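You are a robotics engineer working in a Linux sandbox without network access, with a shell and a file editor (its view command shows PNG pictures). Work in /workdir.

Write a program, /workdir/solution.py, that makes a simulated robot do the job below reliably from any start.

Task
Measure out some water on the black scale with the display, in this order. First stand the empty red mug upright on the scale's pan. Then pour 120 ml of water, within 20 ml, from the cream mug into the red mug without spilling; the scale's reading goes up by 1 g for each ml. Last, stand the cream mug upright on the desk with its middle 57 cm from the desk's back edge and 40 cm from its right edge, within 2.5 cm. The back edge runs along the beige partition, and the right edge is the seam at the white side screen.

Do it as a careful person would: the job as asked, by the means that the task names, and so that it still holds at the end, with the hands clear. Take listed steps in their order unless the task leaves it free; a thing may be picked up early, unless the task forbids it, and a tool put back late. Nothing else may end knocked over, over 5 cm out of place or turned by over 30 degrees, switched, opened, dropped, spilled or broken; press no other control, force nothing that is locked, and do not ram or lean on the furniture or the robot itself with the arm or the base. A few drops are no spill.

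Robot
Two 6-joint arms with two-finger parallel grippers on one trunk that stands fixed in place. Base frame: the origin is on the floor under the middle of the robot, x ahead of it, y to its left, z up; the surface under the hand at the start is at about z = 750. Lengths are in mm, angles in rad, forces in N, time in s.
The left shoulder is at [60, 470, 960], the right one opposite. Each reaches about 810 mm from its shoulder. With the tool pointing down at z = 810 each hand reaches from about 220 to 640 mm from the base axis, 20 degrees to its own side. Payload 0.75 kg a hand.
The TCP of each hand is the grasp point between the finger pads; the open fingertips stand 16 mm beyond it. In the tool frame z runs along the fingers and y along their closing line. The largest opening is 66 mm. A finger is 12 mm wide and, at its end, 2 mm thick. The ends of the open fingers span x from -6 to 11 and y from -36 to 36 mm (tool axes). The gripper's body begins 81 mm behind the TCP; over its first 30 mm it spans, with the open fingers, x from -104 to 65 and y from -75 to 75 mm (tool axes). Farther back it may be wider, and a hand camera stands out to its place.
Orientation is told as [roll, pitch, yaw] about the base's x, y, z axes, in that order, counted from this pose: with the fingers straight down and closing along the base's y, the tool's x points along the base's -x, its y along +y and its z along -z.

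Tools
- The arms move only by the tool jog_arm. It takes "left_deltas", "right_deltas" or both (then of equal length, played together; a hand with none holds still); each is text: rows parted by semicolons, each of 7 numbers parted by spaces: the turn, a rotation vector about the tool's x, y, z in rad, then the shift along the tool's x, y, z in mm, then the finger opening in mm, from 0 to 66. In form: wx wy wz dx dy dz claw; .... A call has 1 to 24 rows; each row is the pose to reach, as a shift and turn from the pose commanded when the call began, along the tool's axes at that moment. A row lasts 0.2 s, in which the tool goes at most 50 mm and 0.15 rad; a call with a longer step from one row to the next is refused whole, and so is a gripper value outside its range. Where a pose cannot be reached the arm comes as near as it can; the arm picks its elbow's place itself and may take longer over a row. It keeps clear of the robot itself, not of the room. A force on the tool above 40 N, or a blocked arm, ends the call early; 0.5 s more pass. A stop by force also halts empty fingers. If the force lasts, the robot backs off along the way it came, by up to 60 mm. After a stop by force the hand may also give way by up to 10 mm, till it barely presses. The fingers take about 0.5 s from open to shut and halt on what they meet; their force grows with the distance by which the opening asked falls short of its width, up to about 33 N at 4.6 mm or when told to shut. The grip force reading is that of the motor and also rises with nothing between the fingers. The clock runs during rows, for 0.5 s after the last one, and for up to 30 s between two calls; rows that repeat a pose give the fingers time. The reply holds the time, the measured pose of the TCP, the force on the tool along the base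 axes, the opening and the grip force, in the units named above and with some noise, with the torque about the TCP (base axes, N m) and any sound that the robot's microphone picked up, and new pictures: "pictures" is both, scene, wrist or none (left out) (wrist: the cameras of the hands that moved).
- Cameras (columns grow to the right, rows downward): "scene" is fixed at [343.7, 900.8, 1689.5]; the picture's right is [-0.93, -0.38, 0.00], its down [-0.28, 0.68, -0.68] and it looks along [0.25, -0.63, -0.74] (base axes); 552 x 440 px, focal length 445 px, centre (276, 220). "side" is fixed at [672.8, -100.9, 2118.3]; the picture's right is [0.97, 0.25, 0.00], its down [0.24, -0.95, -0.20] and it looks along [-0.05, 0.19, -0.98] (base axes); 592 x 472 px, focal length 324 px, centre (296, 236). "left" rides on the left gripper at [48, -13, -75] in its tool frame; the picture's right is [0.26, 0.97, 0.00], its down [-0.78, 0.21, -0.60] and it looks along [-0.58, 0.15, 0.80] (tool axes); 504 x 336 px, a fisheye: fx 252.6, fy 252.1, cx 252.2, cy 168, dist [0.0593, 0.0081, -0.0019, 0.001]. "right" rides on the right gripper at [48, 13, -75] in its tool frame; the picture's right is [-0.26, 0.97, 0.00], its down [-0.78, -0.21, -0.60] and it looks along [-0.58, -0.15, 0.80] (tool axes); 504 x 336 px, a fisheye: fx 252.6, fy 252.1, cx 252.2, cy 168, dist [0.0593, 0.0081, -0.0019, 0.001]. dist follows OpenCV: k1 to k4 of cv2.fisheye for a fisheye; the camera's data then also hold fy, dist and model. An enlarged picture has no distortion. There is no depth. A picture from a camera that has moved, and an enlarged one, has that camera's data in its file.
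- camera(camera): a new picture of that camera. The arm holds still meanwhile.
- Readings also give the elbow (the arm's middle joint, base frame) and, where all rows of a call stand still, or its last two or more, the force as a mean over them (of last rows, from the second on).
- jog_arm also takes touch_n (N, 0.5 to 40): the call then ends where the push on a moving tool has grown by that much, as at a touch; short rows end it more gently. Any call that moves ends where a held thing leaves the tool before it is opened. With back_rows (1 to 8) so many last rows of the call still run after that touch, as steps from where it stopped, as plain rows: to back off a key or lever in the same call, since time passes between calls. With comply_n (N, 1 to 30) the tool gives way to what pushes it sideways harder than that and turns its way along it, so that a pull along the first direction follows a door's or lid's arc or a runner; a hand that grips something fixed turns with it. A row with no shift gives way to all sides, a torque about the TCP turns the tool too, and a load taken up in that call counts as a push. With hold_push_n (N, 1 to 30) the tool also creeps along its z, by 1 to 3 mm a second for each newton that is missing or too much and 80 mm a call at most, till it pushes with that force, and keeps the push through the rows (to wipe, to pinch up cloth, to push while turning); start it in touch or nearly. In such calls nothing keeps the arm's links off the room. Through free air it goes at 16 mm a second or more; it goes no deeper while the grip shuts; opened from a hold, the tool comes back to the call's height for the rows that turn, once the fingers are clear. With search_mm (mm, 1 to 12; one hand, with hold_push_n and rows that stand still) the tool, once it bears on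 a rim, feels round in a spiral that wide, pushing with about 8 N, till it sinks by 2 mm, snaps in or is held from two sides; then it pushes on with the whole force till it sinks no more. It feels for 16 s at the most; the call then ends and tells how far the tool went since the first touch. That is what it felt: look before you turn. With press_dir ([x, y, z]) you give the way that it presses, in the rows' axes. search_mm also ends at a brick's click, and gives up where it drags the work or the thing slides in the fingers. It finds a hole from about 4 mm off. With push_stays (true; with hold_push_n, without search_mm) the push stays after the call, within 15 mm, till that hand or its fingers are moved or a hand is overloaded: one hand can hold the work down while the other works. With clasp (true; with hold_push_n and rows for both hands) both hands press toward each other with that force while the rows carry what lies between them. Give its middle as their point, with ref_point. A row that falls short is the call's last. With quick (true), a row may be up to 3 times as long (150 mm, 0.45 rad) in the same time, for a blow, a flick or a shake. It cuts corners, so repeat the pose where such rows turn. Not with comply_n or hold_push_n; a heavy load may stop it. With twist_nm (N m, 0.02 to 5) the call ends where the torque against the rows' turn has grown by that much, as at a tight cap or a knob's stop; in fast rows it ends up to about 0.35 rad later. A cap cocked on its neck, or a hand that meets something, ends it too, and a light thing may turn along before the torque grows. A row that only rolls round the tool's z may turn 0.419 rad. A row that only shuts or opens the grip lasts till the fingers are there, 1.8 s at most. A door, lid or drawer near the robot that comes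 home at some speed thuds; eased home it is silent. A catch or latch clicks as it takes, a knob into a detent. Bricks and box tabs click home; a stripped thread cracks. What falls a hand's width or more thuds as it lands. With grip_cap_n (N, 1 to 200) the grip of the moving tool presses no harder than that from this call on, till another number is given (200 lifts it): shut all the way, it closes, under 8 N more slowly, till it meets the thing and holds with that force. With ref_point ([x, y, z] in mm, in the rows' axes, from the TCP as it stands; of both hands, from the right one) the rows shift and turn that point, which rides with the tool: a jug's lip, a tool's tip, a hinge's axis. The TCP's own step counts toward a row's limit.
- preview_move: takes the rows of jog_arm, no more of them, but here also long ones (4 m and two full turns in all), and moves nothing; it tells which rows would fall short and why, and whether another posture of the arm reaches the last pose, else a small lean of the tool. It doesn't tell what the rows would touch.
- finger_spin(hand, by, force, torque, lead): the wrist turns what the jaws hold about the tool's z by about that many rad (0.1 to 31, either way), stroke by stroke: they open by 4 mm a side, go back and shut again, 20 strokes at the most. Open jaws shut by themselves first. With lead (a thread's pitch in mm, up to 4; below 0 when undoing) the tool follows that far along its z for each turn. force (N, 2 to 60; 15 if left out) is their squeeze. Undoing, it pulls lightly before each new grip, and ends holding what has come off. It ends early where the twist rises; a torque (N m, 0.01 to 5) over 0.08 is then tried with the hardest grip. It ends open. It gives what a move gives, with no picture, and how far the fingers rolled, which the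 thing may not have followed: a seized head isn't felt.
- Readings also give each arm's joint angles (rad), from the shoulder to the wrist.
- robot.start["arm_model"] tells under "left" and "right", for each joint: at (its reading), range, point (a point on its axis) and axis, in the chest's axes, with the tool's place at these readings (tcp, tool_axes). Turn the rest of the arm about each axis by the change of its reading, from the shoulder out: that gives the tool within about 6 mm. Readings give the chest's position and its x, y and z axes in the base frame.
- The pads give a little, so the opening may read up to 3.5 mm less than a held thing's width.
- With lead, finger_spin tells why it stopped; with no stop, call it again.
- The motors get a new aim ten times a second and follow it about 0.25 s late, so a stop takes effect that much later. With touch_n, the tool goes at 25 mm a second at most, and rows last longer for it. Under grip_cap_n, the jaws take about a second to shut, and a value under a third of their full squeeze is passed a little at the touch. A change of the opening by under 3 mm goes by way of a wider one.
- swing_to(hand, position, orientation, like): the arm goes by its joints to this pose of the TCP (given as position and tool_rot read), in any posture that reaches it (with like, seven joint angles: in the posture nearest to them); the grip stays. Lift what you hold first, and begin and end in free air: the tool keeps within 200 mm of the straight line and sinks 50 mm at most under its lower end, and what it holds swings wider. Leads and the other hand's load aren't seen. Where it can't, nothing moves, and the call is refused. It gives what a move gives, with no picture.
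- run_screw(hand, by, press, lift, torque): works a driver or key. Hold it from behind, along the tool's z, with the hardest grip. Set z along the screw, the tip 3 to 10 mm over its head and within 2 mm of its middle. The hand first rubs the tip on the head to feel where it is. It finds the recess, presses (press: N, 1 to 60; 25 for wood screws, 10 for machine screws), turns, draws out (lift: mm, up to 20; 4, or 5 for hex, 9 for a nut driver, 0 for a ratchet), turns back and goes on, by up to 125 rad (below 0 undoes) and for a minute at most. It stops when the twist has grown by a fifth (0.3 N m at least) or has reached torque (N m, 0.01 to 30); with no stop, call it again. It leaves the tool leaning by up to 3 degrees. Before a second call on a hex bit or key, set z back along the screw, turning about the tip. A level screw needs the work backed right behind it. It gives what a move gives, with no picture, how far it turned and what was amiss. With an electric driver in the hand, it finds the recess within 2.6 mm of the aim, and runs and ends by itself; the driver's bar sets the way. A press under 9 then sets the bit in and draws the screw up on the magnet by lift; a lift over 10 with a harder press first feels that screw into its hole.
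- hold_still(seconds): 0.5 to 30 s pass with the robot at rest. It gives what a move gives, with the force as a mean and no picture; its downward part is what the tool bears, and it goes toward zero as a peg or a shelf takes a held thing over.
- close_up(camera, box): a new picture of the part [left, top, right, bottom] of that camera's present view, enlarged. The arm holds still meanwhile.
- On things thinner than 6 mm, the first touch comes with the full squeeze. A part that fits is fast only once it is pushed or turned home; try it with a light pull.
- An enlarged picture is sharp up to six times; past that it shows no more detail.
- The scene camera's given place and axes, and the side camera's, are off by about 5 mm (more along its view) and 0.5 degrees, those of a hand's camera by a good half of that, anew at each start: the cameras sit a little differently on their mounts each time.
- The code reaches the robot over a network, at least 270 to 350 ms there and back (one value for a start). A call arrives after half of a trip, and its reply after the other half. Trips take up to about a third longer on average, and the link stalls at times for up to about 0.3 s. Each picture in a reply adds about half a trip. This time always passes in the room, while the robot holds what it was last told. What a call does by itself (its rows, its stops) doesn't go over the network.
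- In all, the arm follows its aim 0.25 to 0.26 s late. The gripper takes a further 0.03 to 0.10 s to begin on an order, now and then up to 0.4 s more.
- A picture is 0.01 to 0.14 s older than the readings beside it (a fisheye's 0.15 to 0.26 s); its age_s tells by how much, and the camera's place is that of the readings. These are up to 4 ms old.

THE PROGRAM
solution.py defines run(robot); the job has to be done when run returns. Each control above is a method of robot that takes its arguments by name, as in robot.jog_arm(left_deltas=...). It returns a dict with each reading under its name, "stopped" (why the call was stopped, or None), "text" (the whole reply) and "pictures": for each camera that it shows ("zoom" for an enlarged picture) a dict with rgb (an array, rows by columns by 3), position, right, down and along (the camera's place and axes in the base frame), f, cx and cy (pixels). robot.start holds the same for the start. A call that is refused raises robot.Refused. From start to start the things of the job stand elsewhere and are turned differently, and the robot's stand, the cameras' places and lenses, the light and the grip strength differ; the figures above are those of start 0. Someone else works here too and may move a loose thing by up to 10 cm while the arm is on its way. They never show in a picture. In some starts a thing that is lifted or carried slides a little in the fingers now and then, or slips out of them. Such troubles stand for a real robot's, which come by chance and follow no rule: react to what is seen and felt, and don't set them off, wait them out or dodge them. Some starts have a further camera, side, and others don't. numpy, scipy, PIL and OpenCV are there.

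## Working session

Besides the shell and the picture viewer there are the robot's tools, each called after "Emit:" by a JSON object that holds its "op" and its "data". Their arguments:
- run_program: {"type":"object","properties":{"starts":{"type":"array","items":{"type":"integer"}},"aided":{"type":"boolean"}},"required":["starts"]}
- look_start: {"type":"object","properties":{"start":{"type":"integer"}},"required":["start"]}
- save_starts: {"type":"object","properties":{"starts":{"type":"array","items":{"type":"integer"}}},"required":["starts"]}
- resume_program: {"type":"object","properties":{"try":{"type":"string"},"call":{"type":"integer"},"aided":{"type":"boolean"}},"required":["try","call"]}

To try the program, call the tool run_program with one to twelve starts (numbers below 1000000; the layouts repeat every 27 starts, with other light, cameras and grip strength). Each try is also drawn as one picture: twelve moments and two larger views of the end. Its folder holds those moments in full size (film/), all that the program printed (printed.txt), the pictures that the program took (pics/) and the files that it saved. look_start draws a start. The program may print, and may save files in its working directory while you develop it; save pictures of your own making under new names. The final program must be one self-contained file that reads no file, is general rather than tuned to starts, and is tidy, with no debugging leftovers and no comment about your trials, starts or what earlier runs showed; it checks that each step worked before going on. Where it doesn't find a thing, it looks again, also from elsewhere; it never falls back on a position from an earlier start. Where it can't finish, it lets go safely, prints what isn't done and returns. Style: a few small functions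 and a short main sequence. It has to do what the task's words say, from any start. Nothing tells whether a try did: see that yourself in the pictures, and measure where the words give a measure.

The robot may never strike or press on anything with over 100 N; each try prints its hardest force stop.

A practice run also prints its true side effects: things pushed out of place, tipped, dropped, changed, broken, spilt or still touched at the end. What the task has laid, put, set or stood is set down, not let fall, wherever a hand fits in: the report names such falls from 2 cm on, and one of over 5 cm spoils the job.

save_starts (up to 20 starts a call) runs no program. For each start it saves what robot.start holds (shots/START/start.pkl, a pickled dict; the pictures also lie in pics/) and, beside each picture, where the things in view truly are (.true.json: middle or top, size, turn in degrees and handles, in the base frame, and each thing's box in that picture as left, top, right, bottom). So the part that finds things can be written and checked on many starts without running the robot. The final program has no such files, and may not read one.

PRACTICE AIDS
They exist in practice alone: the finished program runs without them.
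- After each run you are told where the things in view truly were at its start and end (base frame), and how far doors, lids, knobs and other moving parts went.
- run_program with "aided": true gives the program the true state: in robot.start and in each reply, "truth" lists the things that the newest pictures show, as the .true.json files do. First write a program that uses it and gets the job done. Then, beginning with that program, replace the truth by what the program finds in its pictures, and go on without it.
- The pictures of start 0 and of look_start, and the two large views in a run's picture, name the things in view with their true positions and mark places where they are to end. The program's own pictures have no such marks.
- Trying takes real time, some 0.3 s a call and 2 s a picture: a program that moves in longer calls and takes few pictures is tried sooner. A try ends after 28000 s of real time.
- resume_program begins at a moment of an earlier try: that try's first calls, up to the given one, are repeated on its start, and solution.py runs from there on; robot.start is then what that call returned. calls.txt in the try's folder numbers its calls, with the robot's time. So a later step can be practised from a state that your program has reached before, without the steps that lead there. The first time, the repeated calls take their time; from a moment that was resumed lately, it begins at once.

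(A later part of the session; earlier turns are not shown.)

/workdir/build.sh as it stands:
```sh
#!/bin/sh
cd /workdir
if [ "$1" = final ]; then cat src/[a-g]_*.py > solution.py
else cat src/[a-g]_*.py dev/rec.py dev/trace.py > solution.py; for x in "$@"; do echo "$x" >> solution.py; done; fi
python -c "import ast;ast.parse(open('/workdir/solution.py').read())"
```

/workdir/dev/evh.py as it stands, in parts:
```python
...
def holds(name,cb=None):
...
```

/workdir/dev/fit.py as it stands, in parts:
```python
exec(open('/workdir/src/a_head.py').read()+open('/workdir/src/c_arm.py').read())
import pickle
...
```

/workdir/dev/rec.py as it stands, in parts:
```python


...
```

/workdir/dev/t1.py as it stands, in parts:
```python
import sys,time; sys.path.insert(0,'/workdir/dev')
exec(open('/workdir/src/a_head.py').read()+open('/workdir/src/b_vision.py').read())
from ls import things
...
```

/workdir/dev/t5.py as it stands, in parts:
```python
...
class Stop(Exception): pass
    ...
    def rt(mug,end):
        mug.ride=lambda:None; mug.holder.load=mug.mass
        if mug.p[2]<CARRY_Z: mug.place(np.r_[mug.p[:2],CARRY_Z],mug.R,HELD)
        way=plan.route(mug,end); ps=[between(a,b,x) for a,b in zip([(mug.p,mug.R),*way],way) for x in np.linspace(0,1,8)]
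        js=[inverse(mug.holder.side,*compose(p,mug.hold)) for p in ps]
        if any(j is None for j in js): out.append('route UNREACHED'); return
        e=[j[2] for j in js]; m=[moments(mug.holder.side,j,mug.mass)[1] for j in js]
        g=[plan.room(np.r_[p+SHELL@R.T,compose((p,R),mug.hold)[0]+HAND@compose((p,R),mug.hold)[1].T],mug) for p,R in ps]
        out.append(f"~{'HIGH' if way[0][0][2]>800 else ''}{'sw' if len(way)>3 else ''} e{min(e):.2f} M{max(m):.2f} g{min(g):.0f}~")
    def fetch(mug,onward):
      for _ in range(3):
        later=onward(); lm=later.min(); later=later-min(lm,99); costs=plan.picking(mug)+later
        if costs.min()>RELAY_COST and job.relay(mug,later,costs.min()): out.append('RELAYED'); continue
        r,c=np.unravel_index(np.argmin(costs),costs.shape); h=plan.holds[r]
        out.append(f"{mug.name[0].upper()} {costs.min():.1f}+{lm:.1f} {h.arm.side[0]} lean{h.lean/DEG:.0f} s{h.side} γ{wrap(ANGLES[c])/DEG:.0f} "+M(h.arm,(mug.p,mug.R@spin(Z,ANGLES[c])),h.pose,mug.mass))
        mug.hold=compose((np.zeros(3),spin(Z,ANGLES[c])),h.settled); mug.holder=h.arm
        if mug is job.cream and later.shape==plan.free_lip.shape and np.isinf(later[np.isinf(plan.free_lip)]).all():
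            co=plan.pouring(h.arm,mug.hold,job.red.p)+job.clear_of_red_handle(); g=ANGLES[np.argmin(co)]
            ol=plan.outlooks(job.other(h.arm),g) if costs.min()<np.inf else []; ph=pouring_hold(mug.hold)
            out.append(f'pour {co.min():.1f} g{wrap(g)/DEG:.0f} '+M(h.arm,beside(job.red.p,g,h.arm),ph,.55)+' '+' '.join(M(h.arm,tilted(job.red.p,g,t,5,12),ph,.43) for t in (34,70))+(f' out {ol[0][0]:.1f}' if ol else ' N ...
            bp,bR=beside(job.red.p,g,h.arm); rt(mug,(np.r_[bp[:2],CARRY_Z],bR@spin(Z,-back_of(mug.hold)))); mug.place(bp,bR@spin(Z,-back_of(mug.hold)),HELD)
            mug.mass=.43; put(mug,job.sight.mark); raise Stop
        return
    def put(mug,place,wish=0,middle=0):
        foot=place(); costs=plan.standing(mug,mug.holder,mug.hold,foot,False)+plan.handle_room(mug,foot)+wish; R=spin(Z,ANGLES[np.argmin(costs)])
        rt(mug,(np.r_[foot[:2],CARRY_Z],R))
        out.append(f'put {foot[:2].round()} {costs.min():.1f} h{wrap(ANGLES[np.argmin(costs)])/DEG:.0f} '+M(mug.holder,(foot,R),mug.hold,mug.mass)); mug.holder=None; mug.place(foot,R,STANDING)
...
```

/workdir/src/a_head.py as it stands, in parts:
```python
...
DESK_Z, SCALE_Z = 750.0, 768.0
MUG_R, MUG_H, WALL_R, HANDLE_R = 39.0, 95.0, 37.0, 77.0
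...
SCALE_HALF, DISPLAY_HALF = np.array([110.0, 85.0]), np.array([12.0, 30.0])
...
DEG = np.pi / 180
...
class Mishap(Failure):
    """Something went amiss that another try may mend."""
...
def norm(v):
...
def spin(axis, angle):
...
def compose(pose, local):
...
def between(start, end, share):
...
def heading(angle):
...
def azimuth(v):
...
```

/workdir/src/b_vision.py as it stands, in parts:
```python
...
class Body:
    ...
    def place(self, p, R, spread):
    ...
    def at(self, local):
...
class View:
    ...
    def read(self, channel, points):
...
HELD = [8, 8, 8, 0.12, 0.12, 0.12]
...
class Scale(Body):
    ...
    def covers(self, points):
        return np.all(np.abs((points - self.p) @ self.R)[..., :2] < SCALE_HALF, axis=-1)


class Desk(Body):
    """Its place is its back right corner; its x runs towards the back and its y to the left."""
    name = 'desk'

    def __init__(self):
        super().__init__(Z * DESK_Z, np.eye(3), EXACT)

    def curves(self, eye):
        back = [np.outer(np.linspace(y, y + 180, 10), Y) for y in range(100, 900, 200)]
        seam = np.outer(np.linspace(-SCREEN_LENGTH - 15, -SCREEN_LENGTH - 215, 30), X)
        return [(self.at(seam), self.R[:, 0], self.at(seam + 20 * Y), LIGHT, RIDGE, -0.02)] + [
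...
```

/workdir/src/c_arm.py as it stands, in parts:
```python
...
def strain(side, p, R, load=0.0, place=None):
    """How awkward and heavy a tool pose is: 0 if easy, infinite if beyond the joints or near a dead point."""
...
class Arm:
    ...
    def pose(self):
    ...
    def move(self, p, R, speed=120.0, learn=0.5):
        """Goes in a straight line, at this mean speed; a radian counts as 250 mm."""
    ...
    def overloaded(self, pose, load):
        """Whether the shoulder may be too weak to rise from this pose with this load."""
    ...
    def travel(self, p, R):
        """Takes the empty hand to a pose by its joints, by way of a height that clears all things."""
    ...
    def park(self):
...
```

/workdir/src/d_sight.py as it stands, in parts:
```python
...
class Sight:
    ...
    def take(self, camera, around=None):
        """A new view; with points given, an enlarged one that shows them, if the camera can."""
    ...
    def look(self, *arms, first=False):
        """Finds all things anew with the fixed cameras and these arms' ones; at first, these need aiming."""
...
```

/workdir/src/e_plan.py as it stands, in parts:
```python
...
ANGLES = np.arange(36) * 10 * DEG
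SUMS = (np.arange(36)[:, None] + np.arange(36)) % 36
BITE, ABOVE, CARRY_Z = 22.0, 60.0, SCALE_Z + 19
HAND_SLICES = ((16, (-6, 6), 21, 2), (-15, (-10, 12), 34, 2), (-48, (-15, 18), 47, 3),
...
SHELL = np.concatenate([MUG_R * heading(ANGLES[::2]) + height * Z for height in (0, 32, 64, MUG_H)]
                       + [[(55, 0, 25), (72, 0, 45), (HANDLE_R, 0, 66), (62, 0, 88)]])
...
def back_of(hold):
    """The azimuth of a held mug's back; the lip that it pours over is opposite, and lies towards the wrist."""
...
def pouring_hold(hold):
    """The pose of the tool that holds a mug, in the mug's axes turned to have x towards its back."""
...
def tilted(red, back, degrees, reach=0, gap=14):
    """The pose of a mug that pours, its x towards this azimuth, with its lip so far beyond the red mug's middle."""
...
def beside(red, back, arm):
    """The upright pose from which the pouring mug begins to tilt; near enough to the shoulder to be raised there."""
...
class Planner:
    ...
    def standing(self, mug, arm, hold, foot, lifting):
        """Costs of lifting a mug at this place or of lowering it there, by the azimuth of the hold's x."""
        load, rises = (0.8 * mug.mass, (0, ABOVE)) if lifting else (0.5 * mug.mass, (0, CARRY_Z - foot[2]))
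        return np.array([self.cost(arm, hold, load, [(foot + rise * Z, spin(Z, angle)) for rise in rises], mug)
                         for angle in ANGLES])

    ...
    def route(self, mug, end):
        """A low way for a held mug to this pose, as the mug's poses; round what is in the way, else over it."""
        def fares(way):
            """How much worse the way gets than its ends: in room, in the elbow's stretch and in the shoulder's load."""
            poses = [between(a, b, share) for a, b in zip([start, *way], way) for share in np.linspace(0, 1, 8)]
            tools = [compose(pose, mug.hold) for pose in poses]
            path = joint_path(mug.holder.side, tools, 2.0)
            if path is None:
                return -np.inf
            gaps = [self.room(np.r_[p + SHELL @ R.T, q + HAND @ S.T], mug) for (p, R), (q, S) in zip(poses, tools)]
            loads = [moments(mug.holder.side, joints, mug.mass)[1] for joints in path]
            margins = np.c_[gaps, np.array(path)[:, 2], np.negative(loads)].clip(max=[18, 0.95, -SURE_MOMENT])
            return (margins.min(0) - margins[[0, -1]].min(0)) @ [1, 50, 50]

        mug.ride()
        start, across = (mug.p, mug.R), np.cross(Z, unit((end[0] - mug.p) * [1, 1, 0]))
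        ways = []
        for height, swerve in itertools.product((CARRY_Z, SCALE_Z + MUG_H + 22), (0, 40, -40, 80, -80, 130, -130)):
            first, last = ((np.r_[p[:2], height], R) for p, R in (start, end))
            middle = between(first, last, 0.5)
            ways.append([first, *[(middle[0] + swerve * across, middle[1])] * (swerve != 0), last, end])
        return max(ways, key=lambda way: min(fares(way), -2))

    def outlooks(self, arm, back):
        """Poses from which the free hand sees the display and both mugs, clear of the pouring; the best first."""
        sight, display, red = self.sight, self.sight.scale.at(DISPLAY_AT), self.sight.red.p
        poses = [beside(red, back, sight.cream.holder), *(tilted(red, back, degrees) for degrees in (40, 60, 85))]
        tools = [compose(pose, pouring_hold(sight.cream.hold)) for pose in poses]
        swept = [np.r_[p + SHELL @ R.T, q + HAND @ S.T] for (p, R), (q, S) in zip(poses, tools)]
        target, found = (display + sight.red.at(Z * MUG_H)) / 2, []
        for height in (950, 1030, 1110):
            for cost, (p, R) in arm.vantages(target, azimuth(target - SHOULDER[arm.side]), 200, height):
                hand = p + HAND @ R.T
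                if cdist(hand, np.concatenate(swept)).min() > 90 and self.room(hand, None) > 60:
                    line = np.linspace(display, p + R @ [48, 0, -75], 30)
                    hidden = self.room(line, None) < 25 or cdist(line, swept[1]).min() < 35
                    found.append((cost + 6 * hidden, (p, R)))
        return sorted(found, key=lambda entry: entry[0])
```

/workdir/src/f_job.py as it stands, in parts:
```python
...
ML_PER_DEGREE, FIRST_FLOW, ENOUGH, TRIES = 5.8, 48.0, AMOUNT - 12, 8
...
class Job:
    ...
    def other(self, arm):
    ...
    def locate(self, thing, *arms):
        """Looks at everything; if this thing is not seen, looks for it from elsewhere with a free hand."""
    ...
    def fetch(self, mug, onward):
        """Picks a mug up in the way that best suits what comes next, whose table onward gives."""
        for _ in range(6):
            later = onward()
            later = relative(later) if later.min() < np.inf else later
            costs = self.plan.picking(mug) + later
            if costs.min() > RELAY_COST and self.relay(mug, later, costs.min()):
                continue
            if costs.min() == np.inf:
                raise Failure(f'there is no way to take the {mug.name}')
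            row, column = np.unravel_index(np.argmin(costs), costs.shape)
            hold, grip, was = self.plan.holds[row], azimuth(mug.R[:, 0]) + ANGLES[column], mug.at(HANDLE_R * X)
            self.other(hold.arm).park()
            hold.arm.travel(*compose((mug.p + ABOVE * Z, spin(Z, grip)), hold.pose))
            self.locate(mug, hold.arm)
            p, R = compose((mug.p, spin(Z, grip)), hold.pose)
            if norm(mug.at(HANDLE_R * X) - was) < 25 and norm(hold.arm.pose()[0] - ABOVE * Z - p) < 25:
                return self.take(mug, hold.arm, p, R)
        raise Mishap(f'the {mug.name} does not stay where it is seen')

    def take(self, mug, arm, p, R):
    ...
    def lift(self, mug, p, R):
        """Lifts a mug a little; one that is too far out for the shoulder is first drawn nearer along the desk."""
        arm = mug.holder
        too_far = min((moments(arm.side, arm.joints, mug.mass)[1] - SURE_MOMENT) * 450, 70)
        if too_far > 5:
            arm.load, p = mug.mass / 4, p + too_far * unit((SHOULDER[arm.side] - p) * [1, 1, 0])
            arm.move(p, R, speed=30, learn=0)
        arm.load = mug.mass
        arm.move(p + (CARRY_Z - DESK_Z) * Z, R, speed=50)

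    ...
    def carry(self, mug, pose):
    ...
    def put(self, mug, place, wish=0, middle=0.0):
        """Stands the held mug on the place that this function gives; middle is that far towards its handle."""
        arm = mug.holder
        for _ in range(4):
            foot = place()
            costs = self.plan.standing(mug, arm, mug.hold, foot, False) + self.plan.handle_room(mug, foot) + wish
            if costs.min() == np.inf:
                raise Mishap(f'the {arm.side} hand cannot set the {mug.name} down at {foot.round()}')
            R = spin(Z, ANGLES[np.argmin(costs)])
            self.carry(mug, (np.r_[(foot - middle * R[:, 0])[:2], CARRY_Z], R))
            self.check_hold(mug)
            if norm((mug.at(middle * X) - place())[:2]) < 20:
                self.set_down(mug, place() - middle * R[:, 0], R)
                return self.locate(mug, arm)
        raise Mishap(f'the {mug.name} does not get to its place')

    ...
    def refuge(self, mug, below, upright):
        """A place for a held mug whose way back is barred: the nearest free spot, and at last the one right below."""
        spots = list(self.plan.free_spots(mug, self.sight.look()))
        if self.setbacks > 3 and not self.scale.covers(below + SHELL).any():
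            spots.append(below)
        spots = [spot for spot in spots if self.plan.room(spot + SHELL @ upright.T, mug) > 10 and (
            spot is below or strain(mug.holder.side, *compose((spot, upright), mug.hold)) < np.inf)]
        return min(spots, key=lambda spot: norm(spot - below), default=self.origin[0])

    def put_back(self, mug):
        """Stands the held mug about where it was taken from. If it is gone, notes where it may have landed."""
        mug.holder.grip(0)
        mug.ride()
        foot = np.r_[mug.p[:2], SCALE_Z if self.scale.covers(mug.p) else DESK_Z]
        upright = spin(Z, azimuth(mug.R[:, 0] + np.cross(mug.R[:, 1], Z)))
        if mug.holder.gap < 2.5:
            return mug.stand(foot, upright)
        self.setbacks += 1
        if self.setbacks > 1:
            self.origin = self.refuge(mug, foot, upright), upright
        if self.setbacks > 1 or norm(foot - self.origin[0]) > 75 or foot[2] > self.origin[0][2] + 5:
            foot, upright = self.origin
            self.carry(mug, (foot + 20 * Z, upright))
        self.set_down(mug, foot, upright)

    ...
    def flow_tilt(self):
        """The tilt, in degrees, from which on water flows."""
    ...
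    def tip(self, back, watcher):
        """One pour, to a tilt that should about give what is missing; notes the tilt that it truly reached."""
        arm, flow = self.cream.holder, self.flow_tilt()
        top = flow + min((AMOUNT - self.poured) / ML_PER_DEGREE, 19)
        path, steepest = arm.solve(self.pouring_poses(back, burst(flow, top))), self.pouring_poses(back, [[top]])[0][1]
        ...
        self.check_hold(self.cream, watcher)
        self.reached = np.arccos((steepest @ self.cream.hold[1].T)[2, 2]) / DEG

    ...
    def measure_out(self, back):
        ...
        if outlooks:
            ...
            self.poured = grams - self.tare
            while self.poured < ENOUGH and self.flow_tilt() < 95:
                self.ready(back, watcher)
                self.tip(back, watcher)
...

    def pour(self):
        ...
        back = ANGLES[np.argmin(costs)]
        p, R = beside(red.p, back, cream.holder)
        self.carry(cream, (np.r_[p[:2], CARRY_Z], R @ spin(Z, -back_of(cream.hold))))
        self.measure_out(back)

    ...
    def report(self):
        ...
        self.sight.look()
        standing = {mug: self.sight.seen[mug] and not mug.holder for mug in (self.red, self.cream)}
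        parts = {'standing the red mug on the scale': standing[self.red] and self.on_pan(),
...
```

View /tmp/q.png

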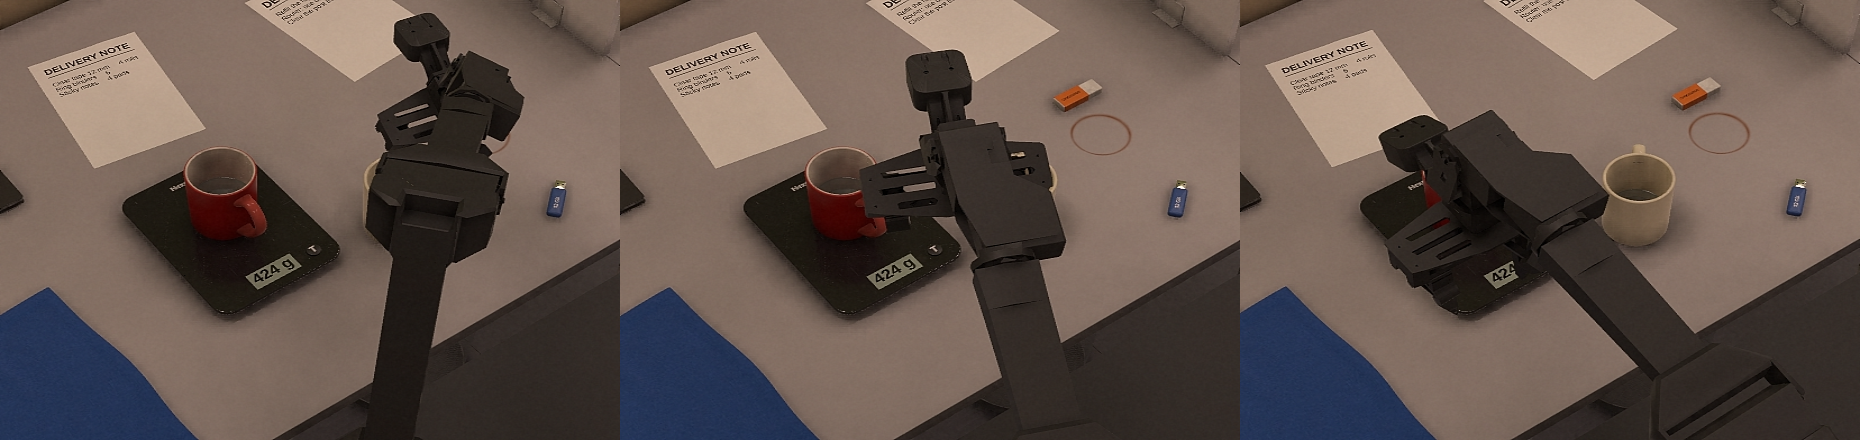

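```bash
cd /workdir; cp -r src old/src10; python - <<'E'
def sub(f,a,b):
    f='src/'+f; s=open(f).read(); assert s.count(a)==1,(f,a,s.count(a)); open(f,'w').write(s.replace(a,b))
h,v,c,d,p,j='a_head.py','b_vision.py','c_arm.py','d_sight.py','e_plan.py','f_job.py'
sub(v,"""        return np.all(np.abs((points - self.p) @ self.R)[..., :2] < SCALE_HALF, axis=-1)
""",'''        return np.all(np.abs((points - self.p) @ self.R)[..., :2] < SCALE_HALF, axis=-1)

    def way_off(self, p):
        """The least shift that takes a mug at this place clear of the scale."""
        local = ((p - self.p) @ self.R)[:2]
        depths = SCALE_HALF + MUG_R + 12 - np.abs(local)
        axis = np.argmin(depths)
        return np.copysign(max(depths[axis], 0), local[axis]) * self.R[:, axis]

    def ground(self, p):
        """The height of what a mug at this place would come down on."""
        return SCALE_Z if norm(self.way_off(p)) > 8 else DESK_Z
''')
sub(p,"BITE, ABOVE, CARRY_Z = 22.0, 60.0, SCALE_Z + 19","BITE, ABOVE, LIFT = 22.0, 60.0, 37.0")
sub(p,"(0.5 * mug.mass, (0, CARRY_Z - foot[2]))","(0.5 * mug.mass, (0, LIFT))")
sub(p,'''        """A low way for a held mug to this pose, as the mug's poses; round what is in the way, else over it."""''',
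'''        """A way for a held mug to this pose, as the mug's poses: round what is in the way, else over it. It is low,
        but leaves the mug room to slide down in the fingers without catching on the scale."""''')
sub(p,"""        ways = []
        for height, swerve in itertools.product((CARRY_Z, SCALE_Z + MUG_H + 22), (0, 40, -40, 80, -80, 130, -130)):
            first, last = ((np.r_[p[:2], height], R) for p, R in (start, end))
            middle = between(first, last, 0.5)
            ways.append([first, *[(middle[0] + swerve * across, middle[1])] * (swerve != 0), last, end])
        return max(ways, key=lambda way: min(fares(way), -2))
""",'''        middle, ways = between(start, end, 0.5), []
        for least, swerve in itertools.product((0, SCALE_Z + MUG_H + 22), (0, 40, -40, 80, -80, 130, -130)):
            stops = [start, *[(middle[0] + swerve * across, middle[1])] * (swerve != 0), end]
            track = np.concatenate([np.linspace(a[0], b[0], 8) for a, b in zip(stops, stops[1:])])
            height = max(least, LIFT + max(self.sight.scale.ground(p) for p in track))
            ways.append([(np.r_[p[:2], height], R) for p, R in stops] + [end])
        return max(ways, key=lambda way: min(fares(way), -2))

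    def hovering(self, mug, hold, grip):
        """A pose above a grip, drawn back so that the hand's camera sees the whole mug."""
        p, R = compose((mug.p + ABOVE * Z, spin(Z, grip)), hold.pose)
        backs = np.outer(np.linspace(30 + ABOVE * np.tan(hold.lean), 0, 4), heading(grip + hold.side * np.pi / 2))
        return p + next((back for back in backs if strain(hold.arm.side, p + back, R) < np.inf), 0), R

    def waiting(self, back):
        """The pose in which the held cream mug waits for the pouring: low over the bare desk, if the arm bears it."""
        cream = self.sight.cream
        p, R = beside(self.sight.red.p, back, cream.holder)
        low = np.r_[(p + self.sight.scale.way_off(p))[:2], DESK_Z + LIFT]
        return p if cream.holder.overloaded(compose((low, R), pouring_hold(cream.hold)), cream.mass) else low, R
''')
sub(p,"""        poses = [beside(red, back, sight.cream.holder), *(tilted(red, back, degrees) for degrees in (40, 60, 85))]
""","""        poses = [beside(red, back, sight.cream.holder), *(tilted(red, back, degrees) for degrees in (40, 60, 85)),
                 self.waiting(back)]
""")
sub(j,"""            hold, grip, was = self.plan.holds[row], azimuth(mug.R[:, 0]) + ANGLES[column], mug.at(HANDLE_R * X)
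            self.other(hold.arm).park()
            hold.arm.travel(*compose((mug.p + ABOVE * Z, spin(Z, grip)), hold.pose))
            self.locate(mug, hold.arm)
            p, R = compose((mug.p, spin(Z, grip)), hold.pose)
            if norm(mug.at(HANDLE_R * X) - was) < 25 and norm(hold.arm.pose()[0] - ABOVE * Z - p) < 25:
                return self.take(mug, hold.arm, p, R)
        raise Mishap(f'the {mug.name} does not stay where it is seen')
""",'''            hold, grip = self.plan.holds[row], azimuth(mug.R[:, 0]) + ANGLES[column]
            if self.reach_for(mug, hold, grip):
                return self.take(mug, hold.arm, *compose((mug.p, spin(Z, grip)), hold.pose))
        raise Mishap(f'the {mug.name} does not stay where it is seen')

    def reach_for(self, mug, hold, grip):
        """Brings the hand over a mug's rim, looking twice on the way; tells whether the mug is still in its place."""
        arm, was = hold.arm, mug.at(HANDLE_R * X)
        self.other(arm).park()
        arm.travel(*self.plan.hovering(mug, hold, grip))
        self.locate(mug, arm)
        if norm(mug.at(HANDLE_R * X) - was) < 25:
            p, R = compose((mug.p + ABOVE * Z, spin(Z, grip)), hold.pose)
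            go = arm.move if norm(arm.pose()[0] - p) < 140 else arm.travel
            go(p, R)
            self.sight.look(arm)
        return norm(mug.at(HANDLE_R * X) - was) < 25
''')
sub(j,"arm.move(p + (CARRY_Z - DESK_Z) * Z, R, speed=50)","arm.move(p + LIFT * Z, R, speed=50)")
sub(j,"self.carry(mug, (np.r_[(foot - middle * R[:, 0])[:2], CARRY_Z], R))","self.carry(mug, (foot - middle * R[:, 0] + LIFT * Z, R))")
sub(j,"if self.setbacks > 3 and not self.scale.covers(below + SHELL).any():","if self.setbacks > 3 and below[2] == DESK_Z:")
sub(j,"foot = np.r_[mug.p[:2], SCALE_Z if self.scale.covers(mug.p) else DESK_Z]","foot = np.r_[mug.p[:2], self.scale.ground(mug.p)]")
sub(j,"""        p, R = beside(red.p, back, cream.holder)
        self.carry(cream, (np.r_[p[:2], CARRY_Z], R @ spin(Z, -back_of(cream.hold))))
""","""        p, R = plan.waiting(back)
        self.carry(cream, (p, R @ spin(Z, -back_of(cream.hold))))
""")
sub(j,'''"""One pour, to a tilt that should about give what is missing; notes the tilt that it truly reached."""''','''"""One pour, to a tilt that should about give what is missing; notes the tilt that it surely reached."""''')
sub(j,"self.reached = np.arccos((steepest @ self.cream.hold[1].T)[2, 2]) / DEG","self.reached = min(np.arccos((steepest @ self.cream.hold[1].T)[2, 2]) / DEG, top)")
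sub(j,"""            while self.poured < ENOUGH and self.flow_tilt() < 95:
                self.ready""","""            for _ in range(TRIES):
                if self.poured >= ENOUGH or self.flow_tilt() > 95:
                    break
                self.ready""")
sub(j,"standing = {mug: self.sight.seen[mug] and not mug.holder for","standing = {mug: mug in self.sight.known and not mug.holder for")
E
grep -n CARRY_Z src/*; awk 'length>120{print FILENAME":"FNR": "$0}' src/*.py; cd dev; python - <<'E'
s=open('t5.py').read()
s=s.replace("bp,bR=beside(job.red.p,g,h.arm); rt(mug,(np.r_[bp[:2],CARRY_Z],bR@spin(Z,-back_of(mug.hold))));","bp,bR=beside(job.red.p,g,h.arm); wp=plan.waiting(g)[0]; out.append(f'wait {(wp-bp).round()}'); rt(mug,(wp,bR@spin(Z,-back_of(mug.hold))));")
s=s.replace("if mug.p[2]<CARRY_Z: mug.place(np.r_[mug.p[:2],CARRY_Z],mug.R,HELD)","if mug.p[2]<787: mug.place(np.r_[mug.p[:2],787],mug.R,HELD)")
s=s.replace("rt(mug,(np.r_[foot[:2],CARRY_Z],R))","rt(mug,(foot+LIFT*Z,R))")
s=s.replace("{'HIGH' if way[0][0][2]>800 else ''}","{way[0][0][2]:.0f}")
s=s.replace("        mug.hold=compose(","        gr=azimuth(mug.R[:,0])+ANGLES[c]; out[-1]+=f' hov{norm(plan.hovering(mug,h,gr)[0]-compose((mug.p+ABOVE*Z,spin(Z,gr)),h.pose)[0]):.0f}'\n        mug.hold=compose(")
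open('t5.py','w').write(s)
E
(python t5.py $(seq 0 13) > /tmp/new_a.txt 2>&1 &  python t5.py $(seq 14 26) > /tmp/new_b.txt 2>&1; wait); cat /tmp/new_a.txt /tmp/new_b.txt | sed -E 's/ M[0-9.]+\/e[0-9.]+//g; s/ γ-?[0-9]+//g; s/ [0-9]+s$//; s/  +/ /g; s/ \| /|/g; s/lean/l/g' | awk 'NR<=7 || NR==10|| NR==13 || NR==17 || NR==20 || NR==27'; echo; grep -c "NO OUTLOOK\|UNREACHED\|~885" /tmp/new_?.txt; grep -o "wait [^|]*" /tmp/new_?.txt | cut -d: -f2 | tr '\n' ' '
```

```text
0 R 2.4+3.3 l l45 s-1 hov90|~805 e0.95 M1.27 g147~|put [651. 146.] 3.3 h20|C 2.7+2.5 r l38 s1 hov77|~787 e1.24 M1.33 g98~|put [403. -7.] 0.1 h-90|RELAYED|C 2.4+8.9 l l45 s-1 hov90|pour 5.1 g-90 out 1.5|wait [-25. -25. -51.]|~787 e1.45 M1.27 g63~|~805 e0.98 M1.35 g31~|put [551. 14.] 2.8 h-50
1 R 2.2+0.6 l l38 s-1 hov77|~805 e1.08 M1.21 g111~|put [574. 86.] 1.4 h70|C 0.6+2.5 r l30 s1 hov65|~787 e1.32 M1.28 g104~|put [396. -14.] 0.0 h-90|RELAYED|C 2.4+6.0 l l45 s-1 hov90|pour 1.5 g-100 out 1.2|wait [-33. -33. -51.]|~787 e1.44 M1.23 g72~|~805 e0.95 M1.36 g34~|put [481. -56.] 3.3 h-60
2 R 2.4+2.5 l l45 s-1 hov90|~805 e1.00 M1.25 g105~|put [593. 67.] 2.5 h110|C 0.1+2.4 r l15 s1 hov46|~787 e1.32 M1.23 g91~|put [375. -35.] 0.0 h-120|RELAYED|C 2.4+8.6 l l45 s-1 hov90|pour 4.1 g-100 out 7.4|wait [-33. -33. -51.]|~787 e1.43 M1.26 g72~|~805 e0.95 M1.36 g34~|put [481. -56.] 3.3 h-90
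3 R 0.3+0.0 l l0 s1 hov30|~805 e1.79 M0.83 g18~|put [429. 370.] 0.2 h-180|C 0.0+0.2 l l0 s-1 hov30|pour 0.2 g-80 out 1.1|wait [ 0. -34. -51.]|~787 e1.46 M1.12 g60~|~805 e1.48 M1.02 g26~|put [330. 200.] 0.0 h-70
4 R 0.2+0.0 l l15 s1 hov46|~805 e1.37 M1.05 g97~|put [537. 320.] 0.1 h-180|C 1.9+0.2 l l30 s-1 hov65|pour 0.1 g-80 out 1.3|wait [ 0. -32. -51.]|~787 e1.15 M1.34 g58~|~805 e1.39 M1.14 g27~|put [430. 150.] 0.1 h-30
5 R 0.0+0.0 l l0 s-1 hov30|~805 e1.83 M0.81 g39~|put [398. 390.] 0.0 h160|C 0.0+0.0 l l0 s-1 hov30|pour 0.0 g-90 out 1.6|wait [ 0. -32. -51.]|~787 e1.36 M1.17 g58~|~805 e1.71 M0.93 g26~|put [330. 150.] 0.0 h-60
6 R 0.0+0.0 l l0 s-1 hov30|~805 e1.42 M1.01 g86~|put [415. 320.] 0.0 h120|C 2.3+0.0 l l30 s-1 hov65|pour 0.2 g-90 out 1.3|wait [ 0. -32. -51.]|~787 e1.14 M1.34 g48~|~805 e1.76 M0.97 g26~|put [380. 150.] 0.1 h-30
9 R 2.7+1.1 l l38 s1 hov77|~805 e1.00 M1.24 g39~|put [581. 78.] 2.4 h160|C 0.0+2.4 r l15 s1 hov46|~787 e1.39 M1.20 g91~|put [375. -35.] 0.0 h-120|RELAYED|C 2.4+6.7 l l45 s-1 hov90|pour 2.3 g-100 out 7.2|wait [-33. -33. -51.]|~787 e1.43 M1.24 g58~|~805 e0.95 M1.36 g12~|put [481. -56.] 3.3 h-90
12 R 0.0+0.0 l l0 s-1 hov30|~805 e1.35 M1.03 g73~|put [547. 320.] 0.0 h90|C 4.6+0.1 l l38 s-1 hov77|pour 0.2 g-90 out 1.2|wait [ 0. -32. -51.]|~787 e1.11 M1.38 g42~|~805 e1.58 M1.08 g26~|put [430. 150.] 0.1 h-20
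16 R 2.5+2.3 l l45 s1 hov90|~805 e1.01 M1.25 g148~|put [592. 68.] 2.3 h0|C 0.0+2.4 r l15 s1 hov46|~787 e1.39 M1.20 g91~|put [375. -35.] 0.0 h-110|RELAYED|C 2.4+8.4 l l45 s-1 hov90|pour 3.9 g-100 out 1.4|wait [-33. -33. -51.]|~787 e1.43 M1.26 g72~|~805 e0.95 M1.36 g34~|put [481. -56.] 3.3 h-80
19 R 0.2+0.0 l l0 s1 hov30|~805 e1.86 M0.80 g60~|put [385. 320.] 0.1 h170|C 7.2+0.1 l l45 s-1 hov90|pour 0.6 g-90 out 1.3|wait [ 0. -32. -51.]|~787 e1.11 M1.39 g33~|~805 e1.79 M0.97 g27~|put [380. 150.] 0.2 h-20
26 R 0.0+0.0 l l0 s1 hov30|~805 e1.90 M0.78 g56~|put [398. 383.] 0.0 h20|C 1.5+0.0 l l30 s-1 hov65|pour 0.2 g-80 out 1.3|wait [ 0. -34. -51.]|~787 e1.21 M1.32 g52~|~805 e1.87 M0.90 g26~|put [330. 150.] 0.1 h-30

/tmp/new_a.txt:0
/tmp/new_b.txt:0
wait [-25. -25. -51.]  wait [-33. -33. -51.]  wait [-33. -33. -51.]  wait [  0. -34. -51.]  wait [  0. -32. -51.]  wait [  0. -32. -51.]  wait [  0. -32. -51.]  wait [  0. -32. -51.]  wait [  0. -34. -51.]  wait [-33. -33. -51.]  wait [  0. -34. -51.]  wait [  0. -34. -51.]  wait [  0. -32. -51.]  wait [  0. -32. -51.]  wait [  0. -34. -51.]  wait [  0. -34. -51.]  wait [-33. -33. -51.]  wait [  0. -34. -51.]  wait [  0. -32. -51.]  wait [  0. -32. -51.]  wait [  0. -32. -51.]  wait [  0. -32. -51.]  wait [  0. -32. -51.]  wait [  0. -34. -51.]  wait [  0. -32. -51.]  wait [  0. -34. -51.]  wait [  0. -34. -51.]  
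```

```bash
for f in base new; do cat /tmp/${f}_a.txt /tmp/${f}_b.txt | sed -E 's/^([0-9]+) .* out ([0-9.]+).*/\1:\2/' | tr '\n' ' '; echo; done; cd /workdir; grep -h "display" runs/032_start{82,83,90}/trace.txt runs/031_start5[456]/trace.txt runs/031_start63/trace.txt| cut -c15-60 | awk '{print $2}' | sort | uniq -c
```

```text
0:1.3 1:1.0 2:7.0 3:1.1 4:1.1 5:1.3 6:1.0 7:1.0 8:1.2 9:7.0 10:1.3 11:1.3 12:1.2 13:1.3 14:1.7 15:1.3 16:1.0 17:1.2 18:1.0 19:1.0 20:1.0 21:1.0 22:1.0 23:1.2 24:1.0 25:1.3 26:1.1 
0:1.5 1:1.2 2:7.4 3:1.1 4:1.3 5:1.6 6:1.3 7:1.2 8:1.2 9:7.2 10:1.3 11:1.5 12:1.2 13:1.3 14:2.0 15:1.5 16:1.4 17:1.2 18:1.3 19:1.3 20:1.4 21:1.3 22:1.3 23:1.2 24:1.4 25:1.5 26:1.3 
     37 right
     13 scene
      2 side
```

```bash
cd /workdir; ./build.sh "DROP_SIDE=True"; cp -r src old/src11
```

```text
(no output)
```

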